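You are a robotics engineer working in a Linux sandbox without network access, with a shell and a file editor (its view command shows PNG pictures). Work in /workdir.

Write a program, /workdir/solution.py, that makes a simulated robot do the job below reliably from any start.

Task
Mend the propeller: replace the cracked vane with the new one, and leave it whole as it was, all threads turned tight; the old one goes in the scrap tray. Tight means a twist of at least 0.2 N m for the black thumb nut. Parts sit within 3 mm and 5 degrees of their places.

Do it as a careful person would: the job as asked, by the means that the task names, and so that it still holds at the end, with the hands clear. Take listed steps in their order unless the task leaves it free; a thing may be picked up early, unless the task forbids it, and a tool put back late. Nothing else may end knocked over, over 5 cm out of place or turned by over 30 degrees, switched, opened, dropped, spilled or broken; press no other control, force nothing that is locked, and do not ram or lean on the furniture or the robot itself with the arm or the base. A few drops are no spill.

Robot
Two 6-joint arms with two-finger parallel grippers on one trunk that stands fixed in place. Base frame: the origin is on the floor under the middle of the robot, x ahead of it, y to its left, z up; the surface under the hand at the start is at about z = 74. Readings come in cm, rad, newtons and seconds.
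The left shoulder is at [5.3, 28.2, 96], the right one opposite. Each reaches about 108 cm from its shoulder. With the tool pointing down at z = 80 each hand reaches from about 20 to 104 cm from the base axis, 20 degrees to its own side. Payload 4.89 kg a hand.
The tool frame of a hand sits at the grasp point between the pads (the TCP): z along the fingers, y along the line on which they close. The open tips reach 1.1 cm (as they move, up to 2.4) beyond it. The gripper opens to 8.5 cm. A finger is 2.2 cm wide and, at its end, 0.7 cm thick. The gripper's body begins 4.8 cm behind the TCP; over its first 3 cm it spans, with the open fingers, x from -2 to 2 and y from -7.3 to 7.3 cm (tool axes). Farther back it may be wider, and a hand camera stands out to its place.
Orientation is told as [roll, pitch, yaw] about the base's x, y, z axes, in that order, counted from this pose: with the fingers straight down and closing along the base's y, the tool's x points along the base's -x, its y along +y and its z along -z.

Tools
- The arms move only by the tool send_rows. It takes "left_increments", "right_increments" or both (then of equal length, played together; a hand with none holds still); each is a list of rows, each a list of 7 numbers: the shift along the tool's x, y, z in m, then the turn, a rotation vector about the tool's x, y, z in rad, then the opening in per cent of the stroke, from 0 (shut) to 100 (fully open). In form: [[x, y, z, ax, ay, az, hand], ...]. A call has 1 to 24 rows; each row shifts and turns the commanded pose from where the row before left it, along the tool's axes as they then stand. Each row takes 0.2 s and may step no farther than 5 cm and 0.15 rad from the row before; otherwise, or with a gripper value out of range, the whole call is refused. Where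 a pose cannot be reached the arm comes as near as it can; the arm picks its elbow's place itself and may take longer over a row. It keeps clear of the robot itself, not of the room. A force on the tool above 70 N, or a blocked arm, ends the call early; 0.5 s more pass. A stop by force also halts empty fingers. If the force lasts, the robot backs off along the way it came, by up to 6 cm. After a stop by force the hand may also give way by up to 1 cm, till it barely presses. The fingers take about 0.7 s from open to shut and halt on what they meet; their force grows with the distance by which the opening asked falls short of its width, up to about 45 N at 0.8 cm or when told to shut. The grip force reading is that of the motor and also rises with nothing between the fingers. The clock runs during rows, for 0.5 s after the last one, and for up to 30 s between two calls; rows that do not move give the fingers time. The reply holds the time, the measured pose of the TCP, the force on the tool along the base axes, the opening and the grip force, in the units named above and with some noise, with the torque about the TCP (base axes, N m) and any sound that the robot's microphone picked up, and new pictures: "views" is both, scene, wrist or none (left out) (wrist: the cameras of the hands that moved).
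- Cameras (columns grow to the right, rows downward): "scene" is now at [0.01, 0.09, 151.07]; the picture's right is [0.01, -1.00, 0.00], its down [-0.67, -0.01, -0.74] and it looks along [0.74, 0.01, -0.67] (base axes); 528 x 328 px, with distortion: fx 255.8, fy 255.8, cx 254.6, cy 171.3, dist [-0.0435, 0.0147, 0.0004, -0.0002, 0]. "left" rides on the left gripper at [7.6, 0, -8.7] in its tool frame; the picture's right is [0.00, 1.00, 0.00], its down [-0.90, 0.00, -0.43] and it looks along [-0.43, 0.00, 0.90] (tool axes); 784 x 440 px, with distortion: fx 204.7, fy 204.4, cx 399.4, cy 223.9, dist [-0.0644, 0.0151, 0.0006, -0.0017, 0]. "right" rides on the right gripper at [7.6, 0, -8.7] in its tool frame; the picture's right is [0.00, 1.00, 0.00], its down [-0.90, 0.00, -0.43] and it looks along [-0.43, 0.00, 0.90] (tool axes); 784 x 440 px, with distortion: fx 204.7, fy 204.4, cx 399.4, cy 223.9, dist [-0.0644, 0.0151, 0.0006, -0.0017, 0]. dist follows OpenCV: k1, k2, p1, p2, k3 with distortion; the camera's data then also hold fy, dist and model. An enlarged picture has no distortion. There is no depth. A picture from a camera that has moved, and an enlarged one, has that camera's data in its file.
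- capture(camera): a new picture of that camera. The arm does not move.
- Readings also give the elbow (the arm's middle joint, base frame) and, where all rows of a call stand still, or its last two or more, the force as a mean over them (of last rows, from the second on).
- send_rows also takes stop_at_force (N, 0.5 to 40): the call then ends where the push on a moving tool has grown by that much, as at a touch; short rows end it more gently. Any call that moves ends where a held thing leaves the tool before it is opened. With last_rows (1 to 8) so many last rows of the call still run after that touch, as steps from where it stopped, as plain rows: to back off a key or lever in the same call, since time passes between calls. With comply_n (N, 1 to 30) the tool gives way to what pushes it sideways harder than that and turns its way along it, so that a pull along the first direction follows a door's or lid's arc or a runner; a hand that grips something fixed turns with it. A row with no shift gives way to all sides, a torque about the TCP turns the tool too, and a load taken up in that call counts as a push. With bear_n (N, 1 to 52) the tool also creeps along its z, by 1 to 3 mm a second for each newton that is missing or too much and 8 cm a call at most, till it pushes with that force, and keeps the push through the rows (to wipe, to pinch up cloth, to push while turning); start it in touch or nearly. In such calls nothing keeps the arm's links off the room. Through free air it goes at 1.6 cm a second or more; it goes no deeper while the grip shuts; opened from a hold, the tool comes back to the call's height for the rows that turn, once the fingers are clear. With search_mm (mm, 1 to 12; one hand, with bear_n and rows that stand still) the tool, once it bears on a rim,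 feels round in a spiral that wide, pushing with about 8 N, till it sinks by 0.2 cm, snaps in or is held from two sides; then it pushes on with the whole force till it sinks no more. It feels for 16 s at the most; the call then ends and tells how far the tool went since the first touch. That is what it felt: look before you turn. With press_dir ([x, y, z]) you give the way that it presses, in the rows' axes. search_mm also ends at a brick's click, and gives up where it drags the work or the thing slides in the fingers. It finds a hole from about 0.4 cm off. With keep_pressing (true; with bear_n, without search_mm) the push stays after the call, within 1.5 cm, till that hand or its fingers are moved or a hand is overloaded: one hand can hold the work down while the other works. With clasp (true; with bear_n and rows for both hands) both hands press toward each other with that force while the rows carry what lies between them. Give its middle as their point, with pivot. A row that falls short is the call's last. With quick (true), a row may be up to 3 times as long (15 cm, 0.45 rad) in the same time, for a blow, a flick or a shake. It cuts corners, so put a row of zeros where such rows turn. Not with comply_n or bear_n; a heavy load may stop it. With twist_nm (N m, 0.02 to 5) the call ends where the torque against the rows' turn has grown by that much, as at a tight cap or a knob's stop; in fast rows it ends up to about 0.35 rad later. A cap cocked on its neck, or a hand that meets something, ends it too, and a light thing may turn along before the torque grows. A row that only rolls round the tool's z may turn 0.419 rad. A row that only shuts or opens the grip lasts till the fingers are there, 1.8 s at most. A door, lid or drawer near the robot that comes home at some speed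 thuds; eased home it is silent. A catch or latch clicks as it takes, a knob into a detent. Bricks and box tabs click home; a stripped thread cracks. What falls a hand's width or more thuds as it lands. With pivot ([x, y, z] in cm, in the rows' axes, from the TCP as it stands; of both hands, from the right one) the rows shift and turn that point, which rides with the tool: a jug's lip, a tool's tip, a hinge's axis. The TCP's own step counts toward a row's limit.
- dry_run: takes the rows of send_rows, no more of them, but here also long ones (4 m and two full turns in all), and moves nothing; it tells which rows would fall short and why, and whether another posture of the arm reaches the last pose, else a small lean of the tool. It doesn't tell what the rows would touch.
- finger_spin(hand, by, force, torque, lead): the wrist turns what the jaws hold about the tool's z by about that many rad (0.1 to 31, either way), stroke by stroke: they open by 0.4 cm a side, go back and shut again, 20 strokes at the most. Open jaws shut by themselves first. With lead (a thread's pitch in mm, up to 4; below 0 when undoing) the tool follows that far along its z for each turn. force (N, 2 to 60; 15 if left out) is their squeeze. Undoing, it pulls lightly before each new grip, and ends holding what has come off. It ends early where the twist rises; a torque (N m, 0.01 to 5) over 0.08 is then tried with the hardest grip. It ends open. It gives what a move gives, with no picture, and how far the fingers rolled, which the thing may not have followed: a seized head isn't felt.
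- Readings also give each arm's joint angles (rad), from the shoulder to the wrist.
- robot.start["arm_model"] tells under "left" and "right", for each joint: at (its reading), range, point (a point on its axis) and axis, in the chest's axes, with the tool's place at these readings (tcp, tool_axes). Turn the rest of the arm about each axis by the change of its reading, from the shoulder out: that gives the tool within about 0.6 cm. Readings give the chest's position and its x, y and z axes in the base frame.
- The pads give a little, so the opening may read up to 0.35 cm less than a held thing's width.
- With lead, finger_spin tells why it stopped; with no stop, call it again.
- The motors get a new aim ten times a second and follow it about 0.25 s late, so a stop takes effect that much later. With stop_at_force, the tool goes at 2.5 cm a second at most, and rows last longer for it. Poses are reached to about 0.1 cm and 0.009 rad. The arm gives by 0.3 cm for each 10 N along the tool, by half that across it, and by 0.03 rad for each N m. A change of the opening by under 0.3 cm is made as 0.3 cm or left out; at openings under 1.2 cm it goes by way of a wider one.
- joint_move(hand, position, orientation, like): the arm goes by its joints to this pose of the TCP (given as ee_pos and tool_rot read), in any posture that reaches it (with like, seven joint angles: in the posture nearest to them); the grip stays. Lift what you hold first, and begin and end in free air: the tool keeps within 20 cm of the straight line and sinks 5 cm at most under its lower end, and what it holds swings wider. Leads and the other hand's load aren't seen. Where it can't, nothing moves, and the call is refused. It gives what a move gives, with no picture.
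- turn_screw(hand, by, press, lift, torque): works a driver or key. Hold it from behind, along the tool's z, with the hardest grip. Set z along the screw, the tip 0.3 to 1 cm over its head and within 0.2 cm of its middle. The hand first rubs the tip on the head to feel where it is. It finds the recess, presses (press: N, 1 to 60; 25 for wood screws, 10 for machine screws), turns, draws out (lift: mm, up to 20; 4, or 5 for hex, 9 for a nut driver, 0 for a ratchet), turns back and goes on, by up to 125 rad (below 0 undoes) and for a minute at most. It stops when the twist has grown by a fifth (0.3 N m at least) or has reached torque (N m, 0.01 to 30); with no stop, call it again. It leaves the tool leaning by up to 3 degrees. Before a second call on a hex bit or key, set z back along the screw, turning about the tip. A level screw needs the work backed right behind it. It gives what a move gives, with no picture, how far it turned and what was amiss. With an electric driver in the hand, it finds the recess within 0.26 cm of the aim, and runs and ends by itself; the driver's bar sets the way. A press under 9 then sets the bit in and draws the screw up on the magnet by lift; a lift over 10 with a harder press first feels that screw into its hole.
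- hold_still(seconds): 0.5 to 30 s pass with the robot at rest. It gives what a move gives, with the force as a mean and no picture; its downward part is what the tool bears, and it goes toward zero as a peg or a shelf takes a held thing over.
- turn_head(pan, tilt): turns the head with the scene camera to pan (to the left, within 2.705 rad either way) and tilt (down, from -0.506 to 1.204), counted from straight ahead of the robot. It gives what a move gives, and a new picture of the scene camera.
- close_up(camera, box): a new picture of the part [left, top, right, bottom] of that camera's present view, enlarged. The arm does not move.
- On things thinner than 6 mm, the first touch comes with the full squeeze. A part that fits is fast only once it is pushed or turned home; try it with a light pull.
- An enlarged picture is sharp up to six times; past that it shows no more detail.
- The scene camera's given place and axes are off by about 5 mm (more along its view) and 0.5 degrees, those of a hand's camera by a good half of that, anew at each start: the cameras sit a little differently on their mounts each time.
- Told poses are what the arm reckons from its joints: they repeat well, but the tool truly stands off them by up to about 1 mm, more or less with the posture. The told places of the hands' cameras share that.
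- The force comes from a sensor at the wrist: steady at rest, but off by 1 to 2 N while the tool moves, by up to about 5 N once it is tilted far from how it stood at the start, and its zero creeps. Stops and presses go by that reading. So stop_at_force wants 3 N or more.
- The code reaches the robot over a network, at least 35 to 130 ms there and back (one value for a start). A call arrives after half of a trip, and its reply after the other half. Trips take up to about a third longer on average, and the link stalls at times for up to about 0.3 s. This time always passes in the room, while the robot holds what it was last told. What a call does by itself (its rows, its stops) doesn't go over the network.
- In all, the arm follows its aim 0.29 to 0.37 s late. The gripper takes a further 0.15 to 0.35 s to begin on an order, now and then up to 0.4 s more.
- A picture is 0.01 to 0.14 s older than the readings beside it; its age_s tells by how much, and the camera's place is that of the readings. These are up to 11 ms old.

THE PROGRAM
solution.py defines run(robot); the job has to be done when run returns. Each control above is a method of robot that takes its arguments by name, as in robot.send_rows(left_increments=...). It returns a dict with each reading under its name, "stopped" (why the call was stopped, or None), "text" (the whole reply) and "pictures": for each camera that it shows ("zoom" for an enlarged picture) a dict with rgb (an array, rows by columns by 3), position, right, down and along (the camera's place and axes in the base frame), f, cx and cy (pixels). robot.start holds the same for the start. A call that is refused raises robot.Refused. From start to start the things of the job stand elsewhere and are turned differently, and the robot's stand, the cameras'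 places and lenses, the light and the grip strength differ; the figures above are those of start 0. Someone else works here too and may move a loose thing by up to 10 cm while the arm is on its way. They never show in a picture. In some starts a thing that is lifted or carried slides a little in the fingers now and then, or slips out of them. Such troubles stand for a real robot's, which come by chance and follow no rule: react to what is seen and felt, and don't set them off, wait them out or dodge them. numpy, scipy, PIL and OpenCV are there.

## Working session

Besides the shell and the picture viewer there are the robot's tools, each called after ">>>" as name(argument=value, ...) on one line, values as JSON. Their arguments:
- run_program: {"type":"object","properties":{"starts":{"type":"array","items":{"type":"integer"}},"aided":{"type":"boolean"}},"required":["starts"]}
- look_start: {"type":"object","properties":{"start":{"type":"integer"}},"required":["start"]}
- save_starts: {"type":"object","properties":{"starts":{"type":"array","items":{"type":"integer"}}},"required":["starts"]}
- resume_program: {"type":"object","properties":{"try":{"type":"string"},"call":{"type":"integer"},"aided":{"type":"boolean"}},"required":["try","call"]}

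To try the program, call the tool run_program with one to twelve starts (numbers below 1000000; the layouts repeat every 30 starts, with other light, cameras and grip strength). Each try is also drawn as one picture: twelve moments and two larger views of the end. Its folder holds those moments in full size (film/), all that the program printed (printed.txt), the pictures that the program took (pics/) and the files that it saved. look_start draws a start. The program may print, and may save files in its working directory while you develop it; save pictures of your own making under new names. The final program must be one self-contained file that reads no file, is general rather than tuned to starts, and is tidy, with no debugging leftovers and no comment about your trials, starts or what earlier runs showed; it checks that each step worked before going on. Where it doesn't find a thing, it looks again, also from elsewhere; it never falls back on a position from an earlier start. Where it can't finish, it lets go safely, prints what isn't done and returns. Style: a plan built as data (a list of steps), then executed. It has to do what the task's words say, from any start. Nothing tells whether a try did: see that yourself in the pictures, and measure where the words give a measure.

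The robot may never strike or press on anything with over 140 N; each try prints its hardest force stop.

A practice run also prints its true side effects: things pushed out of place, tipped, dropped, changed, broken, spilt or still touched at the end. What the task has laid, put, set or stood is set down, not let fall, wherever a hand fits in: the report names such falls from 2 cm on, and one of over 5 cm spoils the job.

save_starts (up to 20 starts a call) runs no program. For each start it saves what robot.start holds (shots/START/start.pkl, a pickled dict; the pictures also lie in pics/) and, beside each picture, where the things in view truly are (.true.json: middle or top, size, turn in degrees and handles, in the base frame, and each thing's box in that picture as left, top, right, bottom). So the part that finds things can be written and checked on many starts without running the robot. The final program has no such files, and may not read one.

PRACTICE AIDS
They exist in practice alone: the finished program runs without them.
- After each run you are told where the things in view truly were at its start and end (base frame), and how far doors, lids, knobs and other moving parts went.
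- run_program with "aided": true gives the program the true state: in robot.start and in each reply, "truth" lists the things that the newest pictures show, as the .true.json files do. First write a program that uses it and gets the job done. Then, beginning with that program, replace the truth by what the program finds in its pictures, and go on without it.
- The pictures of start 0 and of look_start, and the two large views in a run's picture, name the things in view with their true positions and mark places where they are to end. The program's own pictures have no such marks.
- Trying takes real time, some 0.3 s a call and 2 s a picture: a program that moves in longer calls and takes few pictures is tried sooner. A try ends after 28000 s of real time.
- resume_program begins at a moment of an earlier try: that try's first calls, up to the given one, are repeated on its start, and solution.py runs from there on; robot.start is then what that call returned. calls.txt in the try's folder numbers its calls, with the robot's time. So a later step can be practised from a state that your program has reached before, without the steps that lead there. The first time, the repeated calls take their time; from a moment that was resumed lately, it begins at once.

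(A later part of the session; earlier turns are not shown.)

>>> run_program(starts=[3,6,7,8,10,11,12,13,14,15,16,17], aided=true)

```text
start 3: the program ran to its end; ended at 904 s after 455 calls; force stops 0; side effects: none; picture: runs/021_start3/film.png
truly, at the start (base frame, cm): propeller hub middle [81.6, -2.0, 76.3], turned -96.0 degrees; vane middle [80.8, -10.8, 75.5], turned -96.0 degrees; vane middle [88.8, -7.2, 75.5], turned -36.0 degrees; vane middle [89.7, 1.6, 75.5], turned 24.0 degrees; vane middle [82.5, 6.7, 75.5], turned 84.0 degrees; vane middle [74.5, 3.1, 75.5], turned 144.0 degrees; vane middle [81.3, -30.5, 75.4], turned 0.0 degrees; clamp plate middle [81.6, -2.0, 77.2], turned -96.0 degrees; black thumb nut middle [83.2, -5.5, 78.0], turned -96.0 degrees; black thumb nut middle [83.9, 1.0, 78.0], turned -96.0 degrees; black thumb nut middle [77.9, -1.7, 78.0], turned -96.0 degrees; cracked vane middle [73.6, -5.7, 75.5], turned -156.0 degrees; scrap tray top [85.0, 32.5, 74.4], turned -119.0 degrees; scrap tray middle [85.0, 32.5, 75.7], turned -119.0 degrees
truly, at the end (base frame, cm): propeller hub middle [80.4, -2.0, 76.3], turned -101.0 degrees; vane middle [78.7, -10.7, 75.5], turned -101.0 degrees; vane middle [87.0, -7.8, 75.5], turned -41.0 degrees; vane middle [88.7, 0.8, 75.5], turned 19.0 degrees; vane middle [82.1, 6.6, 75.5], turned 79.0 degrees; vane middle [73.6, 3.6, 75.5], turned 141.0 degrees; vane middle [72.1, -4.9, 75.5], turned -161.0 degrees; clamp plate middle [80.4, -2.0, 77.2], turned -101.0 degrees; black thumb nut middle [82.9, 0.8, 78.0], turned 3.0 degrees; black thumb nut middle [81.7, -5.6, 78.0], turned -1.0 degrees; black thumb nut middle [76.7, -1.3, 78.0], turned 10.0 degrees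; cracked vane middle [84.8, 33.2, 75.1], turned -27.0 degrees; scrap tray top [85.0, 32.5, 74.4], turned -119.0 degrees; scrap tray middle [85.0, 32.5, 75.7], turned -119.0 degrees
nut 1 took 0.42 N m
nut 2 took 0.35 N m
nut 3 took 0.35 N m
nut 1 took 0.43 N m
nut 2 took 0.37 N m
nut 3 took 0.38 N m

start 6: the program ran to its end; ended at 957 s after 456 calls; force stops 0; side effects: none; picture: runs/021_start6/film.png
truly, at the start (base frame, cm): propeller hub middle [78.0, -14.6, 76.3], turned -68.0 degrees; vane middle [81.3, -22.8, 75.5], turned -68.0 degrees; vane middle [86.7, -15.9, 75.5], turned -8.0 degrees; vane middle [83.5, -7.7, 75.5], turned 52.0 degrees; vane middle [74.8, -6.4, 75.5], turned 112.0 degrees; vane middle [69.3, -13.4, 75.5], turned 172.0 degrees; vane middle [81.3, -50.5, 75.4], turned 0.0 degrees; clamp plate middle [78.0, -14.6, 77.2], turned -68.0 degrees; black thumb nut middle [81.0, -17.0, 78.0], turned -68.0 degrees; black thumb nut middle [78.6, -10.9, 78.0], turned -68.0 degrees; black thumb nut middle [74.5, -16.0, 78.0], turned -68.0 degrees; cracked vane middle [72.6, -21.5, 75.5], turned -128.0 degrees; scrap tray top [88.2, 24.1, 74.4], turned -81.0 degrees; scrap tray middle [88.2, 24.1, 75.7], turned -81.0 degrees
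truly, at the end (base frame, cm): propeller hub middle [77.6, -14.9, 76.3], turned -75.0 degrees; vane middle [79.9, -23.4, 75.5], turned -75.0 degrees; vane middle [86.1, -17.2, 75.5], turned -15.0 degrees; vane middle [83.8, -8.7, 75.5], turned 45.0 degrees; vane middle [75.1, -6.5, 75.5], turned 107.0 degrees; vane middle [69.1, -12.6, 75.5], turned 165.0 degrees; vane middle [71.4, -21.2, 75.5], turned -135.0 degrees; clamp plate middle [77.6, -14.9, 77.2], turned -75.0 degrees; black thumb nut middle [74.0, -15.9, 78.0], turned 40.0 degrees; black thumb nut middle [80.3, -17.6, 78.0], turned 23.0 degrees; black thumb nut middle [78.6, -11.3, 78.0], turned 39.0 degrees; cracked vane middle [88.6, 24.5, 75.1], turned -146.0 degrees; scrap tray top [88.2, 24.1, 74.4], turned -81.0 degrees
nut 1 took 0.35 N m
nut 2 took 0.36 N m
nut 3 took 0.41 N m
nut 1 took 0.46 N m
nut 2 took 0.40 N m
nut 3 took 0.44 N m

start 7: the program ran to its end; ended at 954 s after 461 calls; force stops 0; side effects: none; picture: runs/021_start7/film.png
truly, at the start (base frame, cm): propeller hub middle [83.3, -5.4, 76.3], turned -115.0 degrees; vane middle [79.6, -13.4, 75.5], turned -115.0 degrees; vane middle [88.3, -12.6, 75.5], turned -55.0 degrees; vane middle [92.1, -4.7, 75.5], turned 5.0 degrees; vane middle [87.1, 2.6, 75.5], turned 65.0 degrees; vane middle [78.3, 1.8, 75.5], turned 125.0 degrees; vane middle [81.3, -40.5, 75.4], turned 0.0 degrees; clamp plate middle [83.3, -5.4, 77.2], turned -115.0 degrees; black thumb nut middle [83.6, -9.2, 78.0], turned -115.0 degrees; black thumb nut middle [86.5, -3.2, 78.0], turned -115.0 degrees; black thumb nut middle [79.9, -3.8, 78.0], turned -115.0 degrees; cracked vane middle [74.6, -6.1, 75.5], turned -175.0 degrees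; scrap tray top [84.3, 34.1, 74.4], turned -56.0 degrees; scrap tray middle [84.3, 34.1, 75.7], turned -56.0 degrees
truly, at the end (base frame, cm): propeller hub middle [82.8, -5.3, 76.3], turned -124.0 degrees; vane middle [77.9, -12.6, 75.5], turned -123.0 degrees; vane middle [86.8, -13.2, 75.5], turned -63.0 degrees; vane middle [91.6, -5.9, 75.5], turned -5.0 degrees; vane middle [87.7, 2.1, 75.5], turned 56.0 degrees; vane middle [78.7, 2.5, 75.5], turned 119.0 degrees; vane middle [74.0, -4.6, 75.5], turned 176.0 degrees; clamp plate middle [82.9, -5.2, 77.2], turned -124.0 degrees; black thumb nut middle [79.7, -3.2, 78.0], turned -2.0 degrees; black thumb nut middle [82.6, -9.1, 78.0], turned -20.0 degrees; black thumb nut middle [86.2, -3.6, 78.0], turned -19.0 degrees; cracked vane middle [85.0, 34.0, 75.1], turned -144.0 degrees; scrap tray top [84.3, 34.1, 74.4], turned -56.0 degrees; scrap tray middle [84.3, 34.1, 75.7], turned -56.0 degrees
nut 1 took 0.35 N m
nut 2 took 0.39 N m
nut 3 took 0.41 N m
nut 1 took 0.45 N m
nut 2 took 0.39 N m
nut 3 took 0.43 N m

start 8: the program ran to its end; ended at 990 s after 471 calls; force stops 0; side effects: none; picture: runs/021_start8/film.png
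truly, at the start (base frame, cm): propeller hub middle [88.5, -28.1, 76.3], turned -34.0 degrees; vane middle [95.8, -32.9, 75.5], turned -33.0 degrees; vane middle [96.3, -24.2, 75.5], turned 26.0 degrees; vane middle [89.0, -19.3, 75.5], turned 87.0 degrees; vane middle [81.1, -23.2, 75.5], turned 146.0 degrees; vane middle [80.6, -32.0, 75.5], turned -154.0 degrees; vane middle [86.3, -50.5, 75.4], turned 0.0 degrees; clamp plate middle [88.5, -28.1, 77.2], turned -34.0 degrees; black thumb nut middle [92.3, -28.3, 78.0], turned -34.0 degrees; black thumb nut middle [86.8, -24.7, 78.0], turned -34.0 degrees; black thumb nut middle [86.4, -31.3, 78.0], turned -34.0 degrees; cracked vane middle [87.9, -36.9, 75.5], turned -94.0 degrees; scrap tray top [88.4, 18.4, 74.4], turned -113.0 degrees; scrap tray middle [88.4, 18.4, 75.7], turned -113.0 degrees
truly, at the end (base frame, cm): propeller hub middle [88.6, -28.1, 76.3], turned -36.0 degrees; vane middle [95.7, -33.3, 75.5], turned -36.0 degrees; vane middle [96.6, -24.6, 75.5], turned 24.0 degrees; vane middle [89.5, -19.4, 75.5], turned 84.0 degrees; vane middle [81.3, -23.2, 75.5], turned 146.0 degrees; vane middle [80.5, -31.7, 75.5], turned -156.0 degrees; vane middle [87.6, -36.9, 75.5], turned -96.0 degrees; clamp plate middle [88.6, -28.1, 77.2], turned -36.0 degrees; black thumb nut middle [92.4, -28.5, 78.0], turned 63.0 degrees; black thumb nut middle [86.4, -31.2, 78.0], turned 68.0 degrees; black thumb nut middle [87.0, -24.7, 78.0], turned 79.0 degrees; cracked vane middle [88.6, 17.8, 75.1], turned 159.0 degrees; scrap tray top [88.4, 18.4, 74.4], turned -113.0 degrees
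put the clamp plate back: the fingers shut to 0.0 cm instead of 3.0
nut 1 took 0.40 N m
nut 2 took 0.35 N m
nut 3 took 0.35 N m
nut 1 took 0.48 N m
nut 2 took 0.39 N m
nut 3 took 0.39 N m

start 10: the program ran to its end; ended at 960 s after 463 calls; force stops 0; side effects: none; picture: runs/021_start10/film.png
truly, at the start (base frame, cm): propeller hub middle [84.9, -5.8, 76.3], turned -97.0 degrees; vane middle [83.7, -14.6, 75.5], turned -97.0 degrees; vane middle [91.9, -11.2, 75.5], turned -37.0 degrees; vane middle [93.0, -2.5, 75.5], turned 23.0 degrees; vane middle [86.0, 2.9, 75.5], turned 83.0 degrees; vane middle [77.9, -0.5, 75.5], turned 143.0 degrees; vane middle [86.3, -30.5, 75.4], turned 0.0 degrees; clamp plate middle [84.9, -5.8, 77.2], turned -97.0 degrees; black thumb nut middle [86.3, -9.4, 78.0], turned -97.0 degrees; black thumb nut middle [87.2, -2.8, 78.0], turned -97.0 degrees; black thumb nut middle [81.1, -5.4, 78.0], turned -97.0 degrees; cracked vane middle [76.7, -9.2, 75.5], turned -157.0 degrees; scrap tray top [83.0, 25.4, 74.4], turned -63.0 degrees; scrap tray middle [83.0, 25.4, 75.7], turned -63.0 degrees
truly, at the end (base frame, cm): propeller hub middle [84.7, -5.3, 76.3], turned -98.0 degrees; vane middle [83.3, -14.0, 75.5], turned -99.0 degrees; vane middle [91.5, -10.8, 75.5], turned -38.0 degrees; vane middle [92.9, -2.1, 75.5], turned 21.0 degrees; vane middle [86.0, 3.4, 75.5], turned 81.0 degrees; vane middle [77.7, 0.0, 75.5], turned 144.0 degrees; vane middle [76.4, -8.6, 75.5], turned -158.0 degrees; clamp plate middle [84.7, -5.3, 77.2], turned -98.0 degrees; black thumb nut middle [87.0, -2.3, 78.0], turned 8.0 degrees; black thumb nut middle [80.9, -4.7, 78.0], turned 6.0 degrees; black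 thumb nut middle [86.1, -8.8, 78.0], turned -5.0 degrees; cracked vane middle [83.3, 26.0, 75.1], turned -153.0 degrees; scrap tray top [83.0, 25.4, 74.4], turned -63.0 degrees; scrap tray middle [83.0, 25.4, 75.7], turned -63.0 degrees
put the clamp plate back: the clamp plate slipped out of the fingers
nut 1 took 0.35 N m
nut 2 took 0.42 N m
nut 3 took 0.33 N m
nut 1 took 0.44 N m
nut 2 took 0.37 N m
nut 3 took 0.50 N m

start 11: the program ran to its end; ended at 64 s after 43 calls; force stops 0; side effects: none; picture: runs/021_start11/film.png
truly, at the start (base frame, cm): propeller hub middle [78.5, 5.7, 76.3], turned -47.0 degrees; vane middle [84.5, -0.8, 75.5], turned -47.0 degrees; vane middle [87.1, 7.6, 75.5], turned 12.0 degrees; vane middle [81.2, 14.1, 75.5], turned 73.0 degrees; vane middle [72.6, 12.2, 75.5], turned 132.0 degrees; vane middle [69.9, 3.8, 75.5], turned -167.0 degrees; vane middle [81.3, -40.5, 75.4], turned 0.0 degrees; clamp plate middle [78.5, 5.7, 77.2], turned -47.0 degrees; black thumb nut middle [82.2, 4.6, 78.0], turned -47.0 degrees; black thumb nut middle [77.7, 9.4, 78.0], turned -47.0 degrees; black thumb nut middle [75.7, 3.1, 78.0], turned -47.0 degrees; cracked vane middle [75.9, -2.7, 75.5], turned -107.0 degrees; scrap tray top [83.8, 33.9, 74.4], turned -92.0 degrees; scrap tray middle [83.8, 33.9, 75.7], turned -92.0 degrees
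truly, at the end (base frame, cm): propeller hub middle [78.5, 5.7, 76.3], turned -47.0 degrees; vane middle [84.5, -0.8, 75.5], turned -47.0 degrees; vane middle [87.1, 7.6, 75.5], turned 12.0 degrees; vane middle [81.2, 14.1, 75.5], turned 73.0 degrees; vane middle [72.6, 12.2, 75.5], turned 132.0 degrees; vane middle [69.9, 3.8, 75.5], turned -167.0 degrees; vane middle [81.3, -40.5, 75.4], turned 0.0 degrees; clamp plate middle [78.5, 5.7, 77.2], turned -47.0 degrees; black thumb nut middle [82.2, 4.6, 78.0], turned -47.0 degrees; black thumb nut middle [77.7, 9.4, 78.0], turned -47.0 degrees; black thumb nut middle [75.7, 3.1, 78.0], turned -47.0 degrees; cracked vane middle [75.9, -2.7, 75.5], turned -107.0 degrees; scrap tray top [83.8, 33.9, 74.4], turned -92.0 degrees; scrap tray middle [83.8, 33.9, 75.7], turned -92.0 degrees; propeller leaflet middle [120.4, -8.8, 87.3], turned -110.0 degrees
take off nut 1: the left arm did not get to [82.  5. 83.]
take off nut 1: the left arm did not get to [82.  5. 83.]
take off nut 1: the left arm did not get to [82.  5. 83.]
take off nut 1: the left arm did not get to [82.  5. 83.]
take off nut 1: the left arm did not get to [82.  5. 83.]
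Not done: take off nut 1; take off nut 2; take off nut 3; release the propeller; take off the clamp plate; put the cracked vane in the scrap tray; fit the new v

start 12: the program ran to its end; ended at 61 s after 39 calls; force stops 0; side effects: none; picture: runs/021_start12/film.png
truly, at the start (base frame, cm): propeller hub middle [84.2, 5.2, 76.3], turned -59.0 degrees; vane middle [88.8, -2.4, 75.5], turned -59.0 degrees; vane middle [93.0, 5.3, 75.5], turned 1.0 degrees; vane middle [88.5, 12.9, 75.5], turned 61.0 degrees; vane middle [79.7, 12.7, 75.5], turned 121.0 degrees; vane middle [75.4, 5.1, 75.5], turned -179.0 degrees; vane middle [86.3, -35.5, 75.4], turned 0.0 degrees; clamp plate middle [84.2, 5.2, 77.2], turned -59.0 degrees; black thumb nut middle [87.6, 3.3, 78.0], turned -59.0 degrees; black thumb nut middle [84.2, 9.0, 78.0], turned -59.0 degrees; black thumb nut middle [81.0, 3.2, 78.0], turned -59.0 degrees; cracked vane middle [80.0, -2.5, 75.5], turned -119.0 degrees; scrap tray top [83.2, 38.7, 74.4], turned -90.0 degrees; scrap tray middle [83.2, 38.7, 75.7], turned -90.0 degrees
truly, at the end (base frame, cm): propeller hub middle [84.2, 5.2, 76.3], turned -59.0 degrees; vane middle [88.8, -2.4, 75.5], turned -59.0 degrees; vane middle [93.0, 5.3, 75.5], turned 1.0 degrees; vane middle [88.5, 12.9, 75.5], turned 61.0 degrees; vane middle [79.7, 12.7, 75.5], turned 121.0 degrees; vane middle [75.4, 5.1, 75.5], turned -179.0 degrees; vane middle [86.3, -35.5, 75.4], turned 0.0 degrees; clamp plate middle [84.2, 5.2, 77.2], turned -59.0 degrees; black thumb nut middle [87.6, 3.3, 78.0], turned -59.0 degrees; black thumb nut middle [84.2, 9.0, 78.0], turned -59.0 degrees; black thumb nut middle [81.0, 3.2, 78.0], turned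 -59.0 degrees; cracked vane middle [80.0, -2.5, 75.5], turned -119.0 degrees; scrap tray top [83.2, 38.7, 74.4], turned -90.0 degrees; scrap tray middle [83.2, 38.7, 75.7], turned -90.0 degrees; propeller leaflet middle [116.5, 0.8, 87.3], turned -88.0 degrees
take off nut 1: the left arm did not get to [88.  3. 83.]
take off nut 1: the left arm did not get to [88.  3. 83.]
take off nut 1: the left arm did not get to [88.  3. 83.]
take off nut 1: the left arm did not get to [88.  3. 83.]
take off nut 1: the left arm did not get to [88.  3. 83.]
Not done: take off nut 1; take off nut 2; take off nut 3; release the propeller; take off the clamp plate; put the cracked vane in the scrap tray; fit the new v

start 13: the program ran to its end; ended at 975 s after 473 calls; force stops 0; side effects: none; picture: runs/021_start13/film.png
truly, at the start (base frame, cm): propeller hub middle [91.0, -17.1, 76.3], turned -88.0 degrees; vane middle [91.3, -25.8, 75.5], turned -88.0 degrees; vane middle [98.8, -21.2, 75.5], turned -28.0 degrees; vane middle [98.5, -12.4, 75.5], turned 32.0 degrees; vane middle [90.7, -8.3, 75.5], turned 92.0 degrees; vane middle [83.3, -12.9, 75.5], turned 152.0 degrees; vane middle [86.3, -50.5, 75.4], turned 0.0 degrees; clamp plate middle [91.0, -17.1, 77.2], turned -88.0 degrees; black thumb nut middle [93.0, -20.3, 78.0], turned -88.0 degrees; black thumb nut middle [92.8, -13.7, 78.0], turned -88.0 degrees; black thumb nut middle [87.2, -17.2, 78.0], turned -88.0 degrees; cracked vane middle [83.5, -21.7, 75.5], turned -148.0 degrees; scrap tray top [85.3, 18.5, 74.4], turned -58.0 degrees; scrap tray middle [85.3, 18.5, 75.7], turned -58.0 degrees
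truly, at the end (base frame, cm): propeller hub middle [89.1, -17.7, 76.3], turned -92.0 degrees; vane middle [88.7, -26.5, 75.5], turned -93.0 degrees; vane middle [96.5, -22.5, 75.5], turned -32.0 degrees; vane middle [96.9, -13.7, 75.5], turned 27.0 degrees; vane middle [89.5, -8.9, 75.5], turned 88.0 degrees; vane middle [81.6, -13.2, 75.5], turned 150.0 degrees; vane middle [81.3, -21.8, 75.5], turned -153.0 degrees; clamp plate middle [89.0, -17.7, 77.2], turned -92.0 degrees; black thumb nut middle [90.9, -21.1, 78.0], turned 7.0 degrees; black thumb nut middle [91.2, -14.5, 78.0], turned 10.0 degrees; black thumb nut middle [85.3, -17.6, 78.0], turned 11.0 degrees; cracked vane middle [85.5, 19.1, 75.1], turned -145.0 degrees; scrap tray top [85.3, 18.5, 74.4], turned -58.0 degrees
nut 1 took 0.40 N m
nut 2 took 0.35 N m
nut 3 took 0.38 N m
nut 1 took 0.43 N m
nut 2 took 0.43 N m
nut 3 took 0.47 N m

start 14: the program ran to its end; ended at 59 s after 39 calls; force stops 0; side effects: none; picture: runs/021_start14/film.png
truly, at the start (base frame, cm): propeller hub middle [80.1, 12.6, 76.3], turned -48.0 degrees; vane middle [86.0, 6.1, 75.5], turned -48.0 degrees; vane middle [88.7, 14.5, 75.5], turned 12.0 degrees; vane middle [82.8, 21.0, 75.5], turned 72.0 degrees; vane middle [74.2, 19.1, 75.5], turned 132.0 degrees; vane middle [71.5, 10.7, 75.5], turned -168.0 degrees; vane middle [81.3, -35.5, 75.4], turned 0.0 degrees; clamp plate middle [80.1, 12.6, 77.2], turned -48.0 degrees; black thumb nut middle [83.7, 11.4, 78.0], turned -48.0 degrees; black thumb nut middle [79.3, 16.3, 78.0], turned -48.0 degrees; black thumb nut middle [77.3, 10.0, 78.0], turned -48.0 degrees; cracked vane middle [77.4, 4.2, 75.5], turned -108.0 degrees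; scrap tray top [75.9, 39.0, 74.4], turned -106.0 degrees; scrap tray middle [75.9, 39.0, 75.7], turned -106.0 degrees
truly, at the end (base frame, cm): propeller hub middle [80.1, 12.6, 76.3], turned -48.0 degrees; vane middle [86.0, 6.1, 75.5], turned -48.0 degrees; vane middle [88.7, 14.5, 75.5], turned 12.0 degrees; vane middle [82.8, 21.0, 75.5], turned 72.0 degrees; vane middle [74.2, 19.1, 75.5], turned 132.0 degrees; vane middle [71.5, 10.7, 75.5], turned -168.0 degrees; vane middle [81.3, -35.5, 75.4], turned 0.0 degrees; clamp plate middle [80.1, 12.6, 77.2], turned -48.0 degrees; black thumb nut middle [83.7, 11.4, 78.0], turned -48.0 degrees; black thumb nut middle [79.3, 16.3, 78.0], turned -48.0 degrees; black thumb nut middle [77.3, 10.0, 78.0], turned -48.0 degrees; cracked vane middle [77.4, 4.2, 75.5], turned -108.0 degrees; scrap tray top [75.9, 39.0, 74.4], turned -106.0 degrees; scrap tray middle [75.9, 39.0, 75.7], turned -106.0 degrees; propeller leaflet middle [121.7, -0.9, 87.3], turned -108.0 degrees
take off nut 1: the left arm did not get to [84. 11. 83.]
take off nut 1: the left arm did not get to [84. 11. 83.]
take off nut 1: the left arm did not get to [84. 11. 83.]
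take off nut 1: the left arm did not get to [84. 11. 83.]
take off nut 1: the left arm did not get to [84. 11. 83.]
Not done: take off nut 1; take off nut 2; take off nut 3; release the propeller; take off the clamp plate; put the cracked vane in the scrap tray; fit the new v

start 15: the program ran to its end; ended at 947 s after 466 calls; force stops 0; side effects: none; picture: runs/021_start15/film.png
truly, at the start (base frame, cm): propeller hub middle [78.1, -5.7, 76.3], turned -108.0 degrees; vane middle [75.3, -14.1, 75.5], turned -108.0 degrees; vane middle [83.9, -12.3, 75.5], turned -48.0 degrees; vane middle [86.7, -3.9, 75.5], turned 12.0 degrees; vane middle [80.8, 2.6, 75.5], turned 72.0 degrees; vane middle [72.2, 0.8, 75.5], turned 132.0 degrees; vane middle [81.3, -30.5, 75.4], turned 0.0 degrees; clamp plate middle [78.1, -5.7, 77.2], turned -108.0 degrees; black thumb nut middle [78.9, -9.4, 78.0], turned -108.0 degrees; black thumb nut middle [80.9, -3.2, 78.0], turned -108.0 degrees; black thumb nut middle [74.5, -4.5, 78.0], turned -108.0 degrees; cracked vane middle [69.5, -7.5, 75.5], turned -168.0 degrees; scrap tray top [77.9, 28.4, 74.4], turned -89.0 degrees; scrap tray middle [77.9, 28.4, 75.7], turned -89.0 degrees
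truly, at the end (base frame, cm): propeller hub middle [77.5, -6.0, 76.3], turned -120.0 degrees; vane middle [73.2, -13.6, 75.5], turned -119.0 degrees; vane middle [82.1, -13.5, 75.5], turned -58.0 degrees; vane middle [86.3, -5.8, 75.5], turned 2.0 degrees; vane middle [81.8, 1.8, 75.5], turned 61.0 degrees; vane middle [72.9, 1.5, 75.5], turned 123.0 degrees; vane middle [68.7, -6.0, 75.5], turned -180.0 degrees; clamp plate middle [77.5, -5.9, 77.2], turned -119.0 degrees; black thumb nut middle [80.8, -4.0, 78.0], turned -2.0 degrees; black thumb nut middle [74.2, -4.1, 78.0], turned -2.0 degrees; black thumb nut middle [77.6, -9.8, 78.0], turned -18.0 degrees; cracked vane middle [78.4, 28.7, 75.1], turned -153.0 degrees; scrap tray top [77.9, 28.4, 74.4], turned -89.0 degrees; scrap tray middle [77.9, 28.4, 75.7], turned -89.0 degrees
fit the new vane: the fingers shut to 0.0 cm instead of 1.0
fit the new vane: the fingers shut to 0.0 cm instead of 1.0
nut 1 took 0.36 N m
nut 2 took 0.38 N m
nut 3 took 0.40 N m
nut 1 took 0.46 N m
nut 2 took 0.35 N m
nut 3 took 0.36 N m

start 16: the program ran to its end; ended at 58 s after 39 calls; force stops 0; side effects: none; picture: runs/021_start16/film.png
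truly, at the start (base frame, cm): propeller hub middle [83.8, 4.6, 76.3], turned -33.0 degrees; vane middle [91.2, -0.3, 75.5], turned -33.0 degrees; vane middle [91.7, 8.5, 75.5], turned 27.0 degrees; vane middle [84.3, 13.3, 75.5], turned 87.0 degrees; vane middle [76.4, 9.4, 75.5], turned 147.0 degrees; vane middle [75.9, 0.6, 75.5], turned -153.0 degrees; vane middle [81.3, -30.5, 75.4], turned 0.0 degrees; clamp plate middle [83.8, 4.5, 77.2], turned -33.0 degrees; black thumb nut middle [87.6, 4.3, 78.0], turned -33.0 degrees; black thumb nut middle [82.1, 8.0, 78.0], turned -33.0 degrees; black thumb nut middle [81.7, 1.4, 78.0], turned -33.0 degrees; cracked vane middle [83.3, -4.2, 75.5], turned -93.0 degrees; scrap tray top [78.4, 37.2, 74.4], turned -65.0 degrees
truly, at the end (base frame, cm): propeller hub middle [83.8, 4.6, 76.3], turned -33.0 degrees; vane middle [91.2, -0.3, 75.5], turned -33.0 degrees; vane middle [91.7, 8.5, 75.5], turned 27.0 degrees; vane middle [84.3, 13.3, 75.5], turned 87.0 degrees; vane middle [76.4, 9.4, 75.5], turned 147.0 degrees; vane middle [75.9, 0.6, 75.5], turned -153.0 degrees; vane middle [81.3, -30.5, 75.4], turned 0.0 degrees; clamp plate middle [83.8, 4.5, 77.2], turned -33.0 degrees; black thumb nut middle [87.6, 4.3, 78.0], turned -33.0 degrees; black thumb nut middle [82.1, 8.0, 78.0], turned -33.0 degrees; black thumb nut middle [81.7, 1.4, 78.0], turned -33.0 degrees; cracked vane middle [83.3, -4.2, 75.5], turned -93.0 degrees; scrap tray top [78.4, 37.2, 74.4], turned -65.0 degrees; scrap tray middle [78.4, 37.2, 75.7], turned -65.0 degrees; propeller leaflet middle [118.1, -4.6, 87.3], turned -93.0 degrees
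take off nut 1: the left arm did not get to [88.  4. 83.]
take off nut 1: the left arm did not get to [88.  4. 83.]
take off nut 1: the left arm did not get to [88.  4. 83.]
take off nut 1: the left arm did not get to [88.  4. 83.]
take off nut 1: the left arm did not get to [88.  4. 83.]
Not done: take off nut 1; take off nut 2; take off nut 3; release the propeller; take off the clamp plate; put the cracked vane in the scrap tray; fit the new v

start 17: the program ran to its end; ended at 866 s after 445 calls; force stops 0; side effects: none; picture: runs/021_start17/film.png
truly, at the start (base frame, cm): propeller hub middle [80.1, -8.9, 76.3], turned -86.0 degrees; vane middle [80.7, -17.7, 75.5], turned -86.0 degrees; vane middle [88.0, -12.8, 75.5], turned -26.0 degrees; vane middle [87.4, -4.0, 75.5], turned 34.0 degrees; vane middle [79.5, -0.2, 75.5], turned 94.0 degrees; vane middle [72.2, -5.1, 75.5], turned 154.0 degrees; vane middle [81.3, -40.5, 75.4], turned 0.0 degrees; clamp plate middle [80.1, -8.9, 77.2], turned -86.0 degrees; black thumb nut middle [82.2, -12.1, 78.0], turned -86.0 degrees; black thumb nut middle [81.8, -5.5, 78.0], turned -86.0 degrees; black thumb nut middle [76.3, -9.2, 78.0], turned -86.0 degrees; cracked vane middle [72.8, -13.9, 75.5], turned -146.0 degrees; scrap tray top [86.8, 32.6, 74.4], turned -95.0 degrees; scrap tray middle [86.8, 32.6, 75.7], turned -95.0 degrees
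truly, at the end (base frame, cm): propeller hub middle [80.0, -8.8, 76.3], turned -90.0 degrees; vane middle [79.9, -17.6, 75.5], turned -90.0 degrees; vane middle [87.5, -13.2, 75.5], turned -30.0 degrees; vane middle [87.6, -4.5, 75.5], turned 29.0 degrees; vane middle [80.0, 0.0, 75.5], turned 90.0 degrees; vane middle [72.2, -4.6, 75.5], turned 152.0 degrees; vane middle [72.3, -13.2, 75.5], turned -150.0 degrees; clamp plate middle [79.9, -8.8, 77.2], turned -90.0 degrees; black thumb nut middle [76.2, -8.8, 78.0], turned 18.0 degrees; black thumb nut middle [81.8, -5.5, 78.0], turned 16.0 degrees; black thumb nut middle [81.9, -12.1, 78.0], turned 11.0 degrees; cracked vane middle [87.3, 33.0, 75.1], turned -161.0 degrees; scrap tray top [86.8, 32.6, 74.4], turned -95.0 degrees; scrap tray middle [86.8, 32.6, 75.7], turned -95.0 degrees
nut 1 took 0.34 N m
nut 2 took 0.40 N m
nut 3 took 0.42 N m
nut 1 took 0.43 N m
nut 2 took 0.44 N m
nut 3 took 0.38 N m
```

```bash
cd /workdir; tail -25 runs/021_start14/log.txt | cut -c1-220; tail -12 runs/021_start14/calls.txt | cut -c1-300
```

```text
    cracks [0.0, 0.0, 0.0, 0.0, 0.0294, 0.0]
done: find the cracked vane
== step 2 check the left camera  (call 14, t 15, cpu 4)
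    #17 t20 fit refine:propeller [79.93, 12.65, 74.0, -107.6, 0.0, 0.0] sh 0.96 n 539 | eller hub [80.1, 12.6, 76.3] -48.0 t0
    #23 t29 fit calibrate: [80.11, 12.51, 74.0, -107.5, 0.0, 0.0] sh 0.94 n 1622 | eller hub [80.1, 12.6, 76.3] -48.0 t0 corr [0.1707, 0.0589, 0.3239, -0.0001, 0.0024, 0.0005]
done: check the left camera
== step 3 check the right camera  (call 23, t 29, cpu 6)
    #27 t39 fit refine:propeller [80.46, 12.41, 74.0, -107.8, 0.0, 0.0] sh 0.97 n 530 | eller hub [80.1, 12.6, 76.3] -48.0 t0
    #33 t48 fit calibrate: [80.19, 12.58, 74.0, -107.6, 0.0, 0.0] sh 0.95 n 1618 | eller hub [80.1, 12.6, 76.3] -48.0 t0 corr [-0.2641, -0.2194, -0.1432, 0.0005, 0.0026, -0.0027]
done: check the right camera
== step 4 bring the nuts within reach  (call 33, t 48, cpu 7)
done: bring the nuts within reach
== step 5 take off nut 1  (call 33, t 48, cpu 7)
      #34 left hand out of reach, approached as far as the arm can: row 22 (row 22: the arm would meet the other arm; short by 1.9 cm and 0.14 rad)
      #35 left hand out of reach, approached as far as the arm can: row 1 (row 1: the arm would meet the other arm; short by 2.1 cm and 0.14 rad)
take off nut 1: the left arm did not get to [84. 11. 83.]
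      #36 left hand out of reach, approached as far as the arm can: row 1 (row 1: the arm would meet the other arm; short by 1.7 cm and 0.122 rad)
take off nut 1: the left arm did not get to [84. 11. 83.]
      #37 left hand out of reach, approached as far as the arm can: row 1 (row 1: the arm would meet the other arm; short by 1.7 cm and 0.122 rad)
take off nut 1: the left arm did not get to [84. 11. 83.]
      #38 left hand out of reach, approached as far as the arm can: row 1 (row 1: the arm would meet the other arm; short by 1.7 cm and 0.122 rad)
take off nut 1: the left arm did not get to [84. 11. 83.]
      #39 left hand out of reach, approached as far as the arm can: row 1 (row 1: the arm would meet the other arm; short by 1.7 cm and 0.122 rad)
take off nut 1: the left arm did not get to [84. 11. 83.]
Not done: take off nut 1; take off nut 2; take off nut 3; release the propeller; take off the clamp plate; put the cracked vane in the scrap tray; fit the new vane; put the clamp plate back; put nut 1 on its stud; run nu
28 40.6 s send_rows
29 40.7 s close_up
30 44.1 s send_rows
31 44.1 s close_up
32 47.5 s send_rows
33 47.6 s close_up
34 54.0 s send_rows
35 55.0 s send_rows
36 56.0 s send_rows
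37 57.0 s send_rows
38 57.9 s send_rows
39 58.9 s send_rows
```

View /workdir/runs/021_start14/film.png

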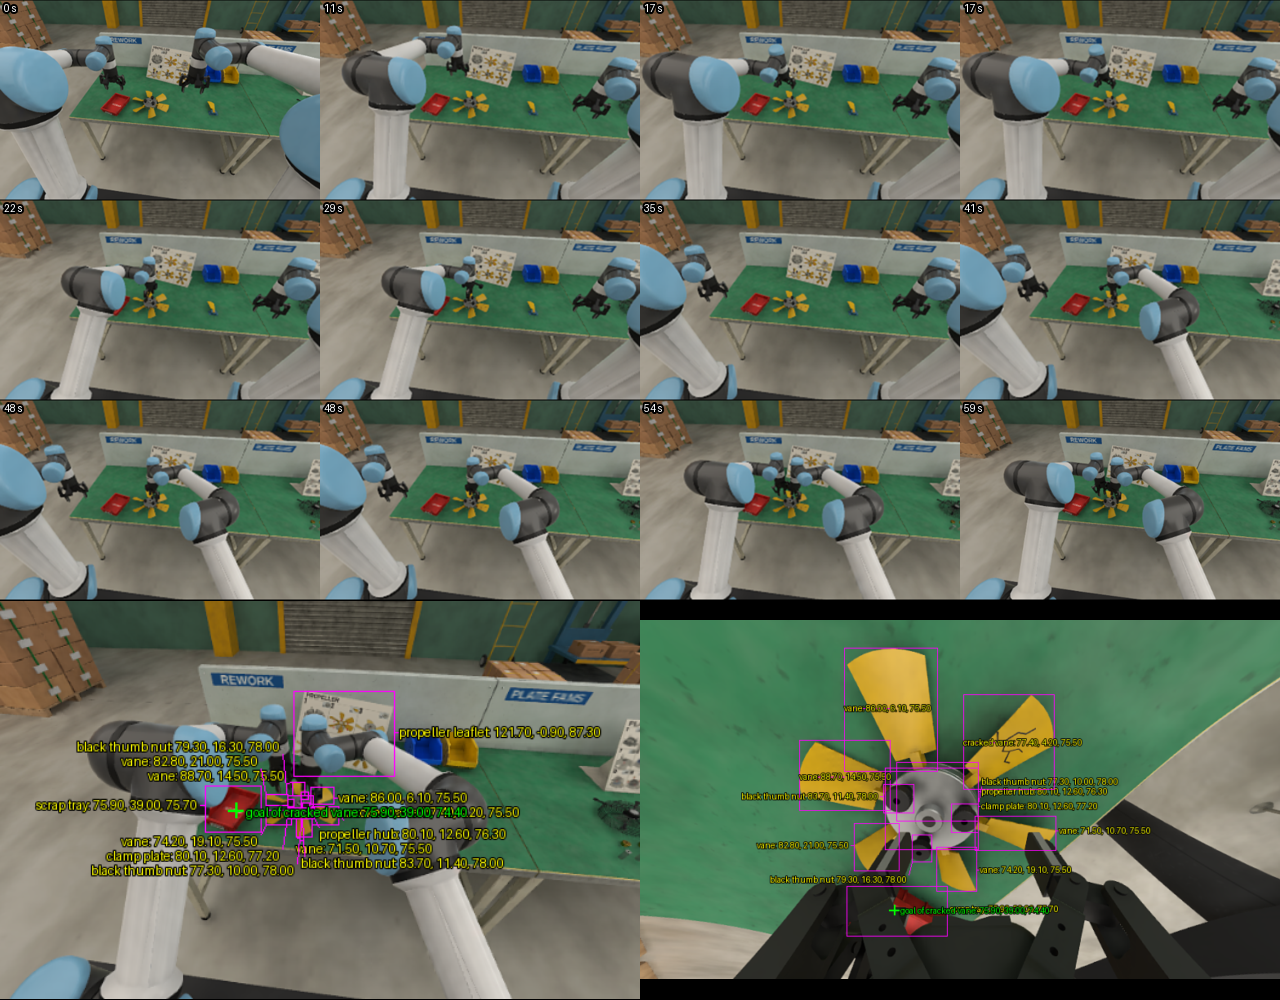

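```bash
cd /workdir; grep -n -A28 "== step 11" runs/021_start15/log.txt | cut -c1-200; echo ------; grep -A32 "== step 12" runs/021_start10/log.txt | cut -c1-200
```

```text
99:== step 11 fit the new vane  (call 181, t 420, cpu 13)
100-    #185 t428 fit refine:new vane [75.08, -30.57, 74.93, -0.5, 0.0, 0.0] sh 1.00 n 71 | vane [81.3, -30.5, 75.3] 0.0 t5
101-      #186 settle 0 calls, off [0.06, 0.02, 0.04]
102-      #187 t434 STOP stopped in row 14 (right hand): the force on the tool changed by as much as was asked [78.79, -30.28, 78.68] F[-0.6, -1.0, 0.0]
103-fit the new vane: the fingers shut to 0.0 cm instead of 1.0
104-    #196 t445 fit refine:new vane [75.07, -30.57, 74.93, -0.1, 0.0, 0.0] sh 1.00 n 72 | vane [81.3, -30.5, 75.3] 0.0 t6
105-      #197 settle 0 calls, off [0.02, 0.01, -0.01]
106-      #198 t450 STOP stopped in row 13 (right hand): the force on the tool changed by as much as was asked [78.79, -30.33, 78.7] F[-0.3, -1.4, 0.5]
107-fit the new vane: the fingers shut to 0.0 cm instead of 1.0
108-    #207 t461 fit refine:new vane [75.1, -30.55, 74.93, -0.4, 0.0, 0.0] sh 1.00 n 71 | vane [81.3, -30.5, 75.3] 0.0 t5
109-      #208 settle 0 calls, off [-0.04, 0.03, 0.01]
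110-      #209 t466 STOP stopped in row 14 (right hand): the force on the tool changed by as much as was asked [78.73, -30.36, 78.58] F[0.0, -0.7, 0.1]
111-    #214 t473 fit gauge_vane: [78.26, -30.49, 78.21, -0.5, 3.4, -3.4] sh 0.85 n 40 | vane [81.3, -30.5, 77.5] 0.0 t5
112-    #218 t482 fit refine:propeller [77.9, -5.97, 74.0, -172.8, 0.0, 0.0] sh 0.99 n 589 | eller hub [78.0, -5.9, 76.3] -113.0 t0
113-    #219 t482 fit gauge_vane: [72.21, -6.69, 80.73, -172.9, 0.1, -0.1] sh 0.85 n 40 | vane [69.2, -7.0, 80.2] -173.0 t0
114-    #221 t484 fit refine:propeller [77.92, -5.95, 74.0, -172.8, 0.0, 0.0] sh 0.97 n 594 | eller hub [78.0, -5.9, 76.3] -113.0 t0
115-    #222 t484 fit gauge_vane: [72.16, -6.69, 78.11, -173.0, 0.1, -0.1] sh 0.85 n 40 | eller hub [78.0, -5.9, 76.3] -113.0 t0
116-      #223 settle 1 calls, off [0.01, -0.02, 0.07]
117-    #228 t495 fit refine:new vane [75.3, -6.24, 74.87, -172.9, 0.0, 0.0] sh 1.00 n 68 | vane [69.2, -7.0, 75.3] -173.0 t4
118-done: fit the new vane
119-== step 12 put the clamp plate back  (call 229, t 497, cpu 14)
120-    #232 t503 fit refine:propeller [77.98, -5.93, 74.0, -172.8, 0.0, 0.0] sh 0.96 n 602 | eller hub [78.0, -5.9, 76.3] -113.0 t0
121-    #234 t506 fit refine:clamp plate [80.53, -42.07, 74.0, 8.1, 0.0, 0.0] sh 1.00 n 88 | amp plate [80.6, -42.0, 75.0] -142.0 t0
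122-    #234 t506 fit refine:clamp plate [80.54, -42.07, 74.0, 8.1, 0.0, 0.0] sh 1.00 n 129 | amp plate [80.6, -42.0, 75.0] -142.0 t0
123-      #235 settle 0 calls, off [0.01, 0.01, 0.05]
124-    #241 t521 fit refine:propeller [77.93, -5.84, 74.0, -172.3, 0.0, 0.0] sh 0.96 n 185 | eller hub [78.0, -5.9, 76.3] -113.0 t0
125-    #242 t521 fit put_on_plate: [77.98, -5.94, 78.99, 36.7, -0.0, -0.4] sh 0.90 n 115 | amp plate [78.0, -5.9, 80.0] -113.0 t0
126-      #242 settle 0 calls, off [-0.01, 0.02, 0.04]
127-      #243 t527 STOP stopped in row 24 (right hand): the force on the tool changed by as much as was asked [78.05, -5.88, 79.59] F[0.6, 0.2, 0.1]
------
== step 12 put the clamp plate back  (call 206, t 460, cpu 15)
    #210 t469 fit refine:propeller [84.75, -5.71, 74.0, -154.3, 0.0, 0.0] sh 0.92 n 604 | eller hub [84.8, -5.7, 76.3] -94.0 t0
    #212 t472 fit refine:clamp plate [87.53, -41.48, 74.0, 151.8, 0.0, 0.0] sh 1.00 n 89 | amp plate [87.5, -41.4, 75.0] -118.0 t0
    #212 t472 fit refine:clamp plate [87.53, -41.47, 74.0, 151.7, 0.0, 0.0] sh 0.98 n 130 | amp plate [87.5, -41.4, 75.0] -118.0 t0
      #213 settle 0 calls, off [0.01, 0.02, 0.01]
      #216 t478 STOP stopped in row 6 (right hand): the held thing left the tool [87.57, -41.45, 79.26] F[-0.3, -0.1, -0.1]
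put the clamp plate back: the clamp plate slipped out of the fingers
    #222 t487 fit refine:propeller [84.76, -5.71, 74.0, -154.3, 0.0, 0.0] sh 0.92 n 607 | eller hub [84.8, -5.7, 76.3] -94.0 t0
    #224 t490 fit refine:clamp plate [87.55, -41.49, 74.0, 31.9, 0.0, 0.0] sh 1.00 n 89 | amp plate [87.5, -41.4, 75.0] -115.0 t0
    #224 t490 fit refine:clamp plate [87.56, -41.48, 74.0, 34.6, 0.0, 0.0] sh 0.98 n 130 | amp plate [87.5, -41.4, 75.0] -115.0 t0
      #225 settle 0 calls, off [0.0, -0.01, -0.03]
    #231 t505 fit refine:propeller [84.73, -5.71, 74.0, -154.3, 0.0, 0.0] sh 0.96 n 192 | eller hub [84.8, -5.7, 76.3] -94.0 t0
    #232 t505 fit put_on_plate: [84.74, -5.81, 79.09, 55.5, -0.4, 0.1] sh 0.91 n 117 | amp plate [84.7, -5.8, 80.1] -94.0 t0
      #233 settle 1 calls, off [0.01, 0.0, 0.07]
      #234 t512 STOP stopped in row 24 (right hand): the force on the tool changed by as much as was asked [84.87, -5.63, 79.71] F[-0.2, 0.0, 0.9]
done: put the clamp plate back
== step 13 put nut 1 on its stud  (call 236, t 515, cpu 16)
    #238 t517 fit refine:thumb nut [88.95, -24.97, 74.0, 165.2, 0.0, 0.0] sh 0.94 n 68 | thumb nut [89.0, -24.9, 75.1] 61.0 t0
      #239 settle 0 calls, off [0.01, 0.02, 0.01]
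    #244 t529 fit refine:propeller [84.79, -5.68, 74.0, -154.7, 0.0, 0.0] sh 0.90 n 318 | eller hub [84.8, -5.7, 76.3] -94.0 t0
    #245 t529 fit gauge_nut: [86.84, -2.59, 80.8, 55.5, -0.5, -0.0] sh 1.00 n 46 | thumb nut [86.9, -2.5, 80.1] 76.0 t0
      #247 settle 2 calls, off [0.0, 0.02, -0.04]
      #248 t534 STOP stopped in row 8 (right hand): the force on the tool changed by as much as was asked [87.02, -2.43, 82.11] F[-1.4, -0.6, 1.1]
      #249 t537 STOP stopped in row 3 (right hand): it sank and bears again, or is held from two sides [86.98, -2.47, 81.13] F[-0.2, 0.1, 0.9]
done: put nut 1 on its stud
== step 14 run nut 1 down  (call 251, t 540, cpu 16)
    #253 t544 fit refine:propeller [84.8, -5.66, 74.0, -154.4, 0.0, 0.0] sh 0.83 n 336 | amp plate [84.8, -5.6, 77.3] -94.0 t0
      #254 settle 0 calls, off [-0.04, 0.04, -0.07]
      #255 t554 STOP stopped in row 24 (left hand): the force on the tool changed by as much as was asked [73.88, 1.82, 75.96] F[0.6, -0.2, 2.5]
    #257 t556 fit refine:propeller [84.81, -5.63, 74.0, -154.5, 0.0, 0.0] sh 0.86 n 332 | amp plate [84.8, -5.6, 77.3] -94.0 t0
    #258 t556 fit measure_nut: [86.95, -2.5, 77.52, 55.5, 0.0, 0.0] sh 0.97 n 68 | thumb nut [86.9, -2.5, 78.6] 76.0 t0
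      #259 settle 1 calls, off [0.06, -0.01, 0.03]
      #261 settle 1 calls, off [0.05, -0.0, 0.01]
```

```bash
cd /workdir; grep -A14 "== step 12" runs/021_start8/log.txt | cut -c1-200; grep -h TEXT runs/021_*/log.txt | cut -c1-200 | head; grep -h "sound\|heard" runs/021_*/log.txt | cut -c1-200 | head; cat runs/021_start10/printed.txt | tail -5
```

```text
== step 12 put the clamp plate back  (call 221, t 498, cpu 17)
    #224 t503 fit refine:propeller [88.62, -28.09, 74.0, -90.3, 0.0, 0.0] sh 0.96 n 606 | eller hub [88.5, -28.1, 76.3] -30.0 t0
    #226 t506 fit refine:clamp plate [78.52, -5.47, 74.0, 136.2, 0.0, 0.0] sh 1.00 n 89 | amp plate [78.4, -5.5, 75.0] -14.0 t0
    #226 t506 fit refine:clamp plate [78.52, -5.46, 74.0, 136.2, 0.0, 0.0] sh 0.96 n 130 | amp plate [78.4, -5.5, 75.0] -14.0 t0
      #227 settle 0 calls, off [0.02, 0.0, 0.0]
put the clamp plate back: the fingers shut to 0.0 cm instead of 3.0
    #234 t518 fit refine:propeller [88.61, -28.09, 74.0, -90.3, 0.0, 0.0] sh 0.96 n 614 | eller hub [88.5, -28.1, 76.3] -30.0 t0
    #236 t520 fit refine:clamp plate [78.76, -5.18, 74.0, 136.2, 0.0, 0.0] sh 0.09 n 87 | amp plate [82.9, -2.6, 75.0] -18.0 t0
    #237 match clamp plate 0.81 [82.85, -2.46, 74.0, 0.0]
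    #239 t522 fit refine:clamp plate [82.99, -2.52, 74.0, 0.0, 0.0, 0.0] sh 1.00 n 89 | amp plate [82.9, -2.6, 75.0] -18.0 t0
    #239 t522 fit refine:clamp plate [82.99, -2.51, 74.0, 12.3, 0.0, 0.0] sh 1.00 n 128 | amp plate [82.9, -2.6, 75.0] -18.0 t0
      #241 settle 1 calls, off [-0.0, 0.04, 0.02]
    #246 t536 fit refine:propeller [88.62, -28.08, 74.0, -90.3, 0.0, 0.0] sh 0.97 n 197 | eller hub [88.5, -28.1, 76.3] -30.0 t0
    #247 t536 fit put_on_plate: [88.55, -28.16, 79.14, -0.2, -0.2, 0.1] sh 0.90 n 115 | amp plate [88.5, -28.2, 80.1] -30.0 t0
      #251 settle 4 calls, off [0.01, -0.02, 0.04]
nut 2 took 0.42 N m
nut 3 took 0.33 N m
nut 1 took 0.44 N m
nut 2 took 0.37 N m
nut 3 took 0.50 N m
```

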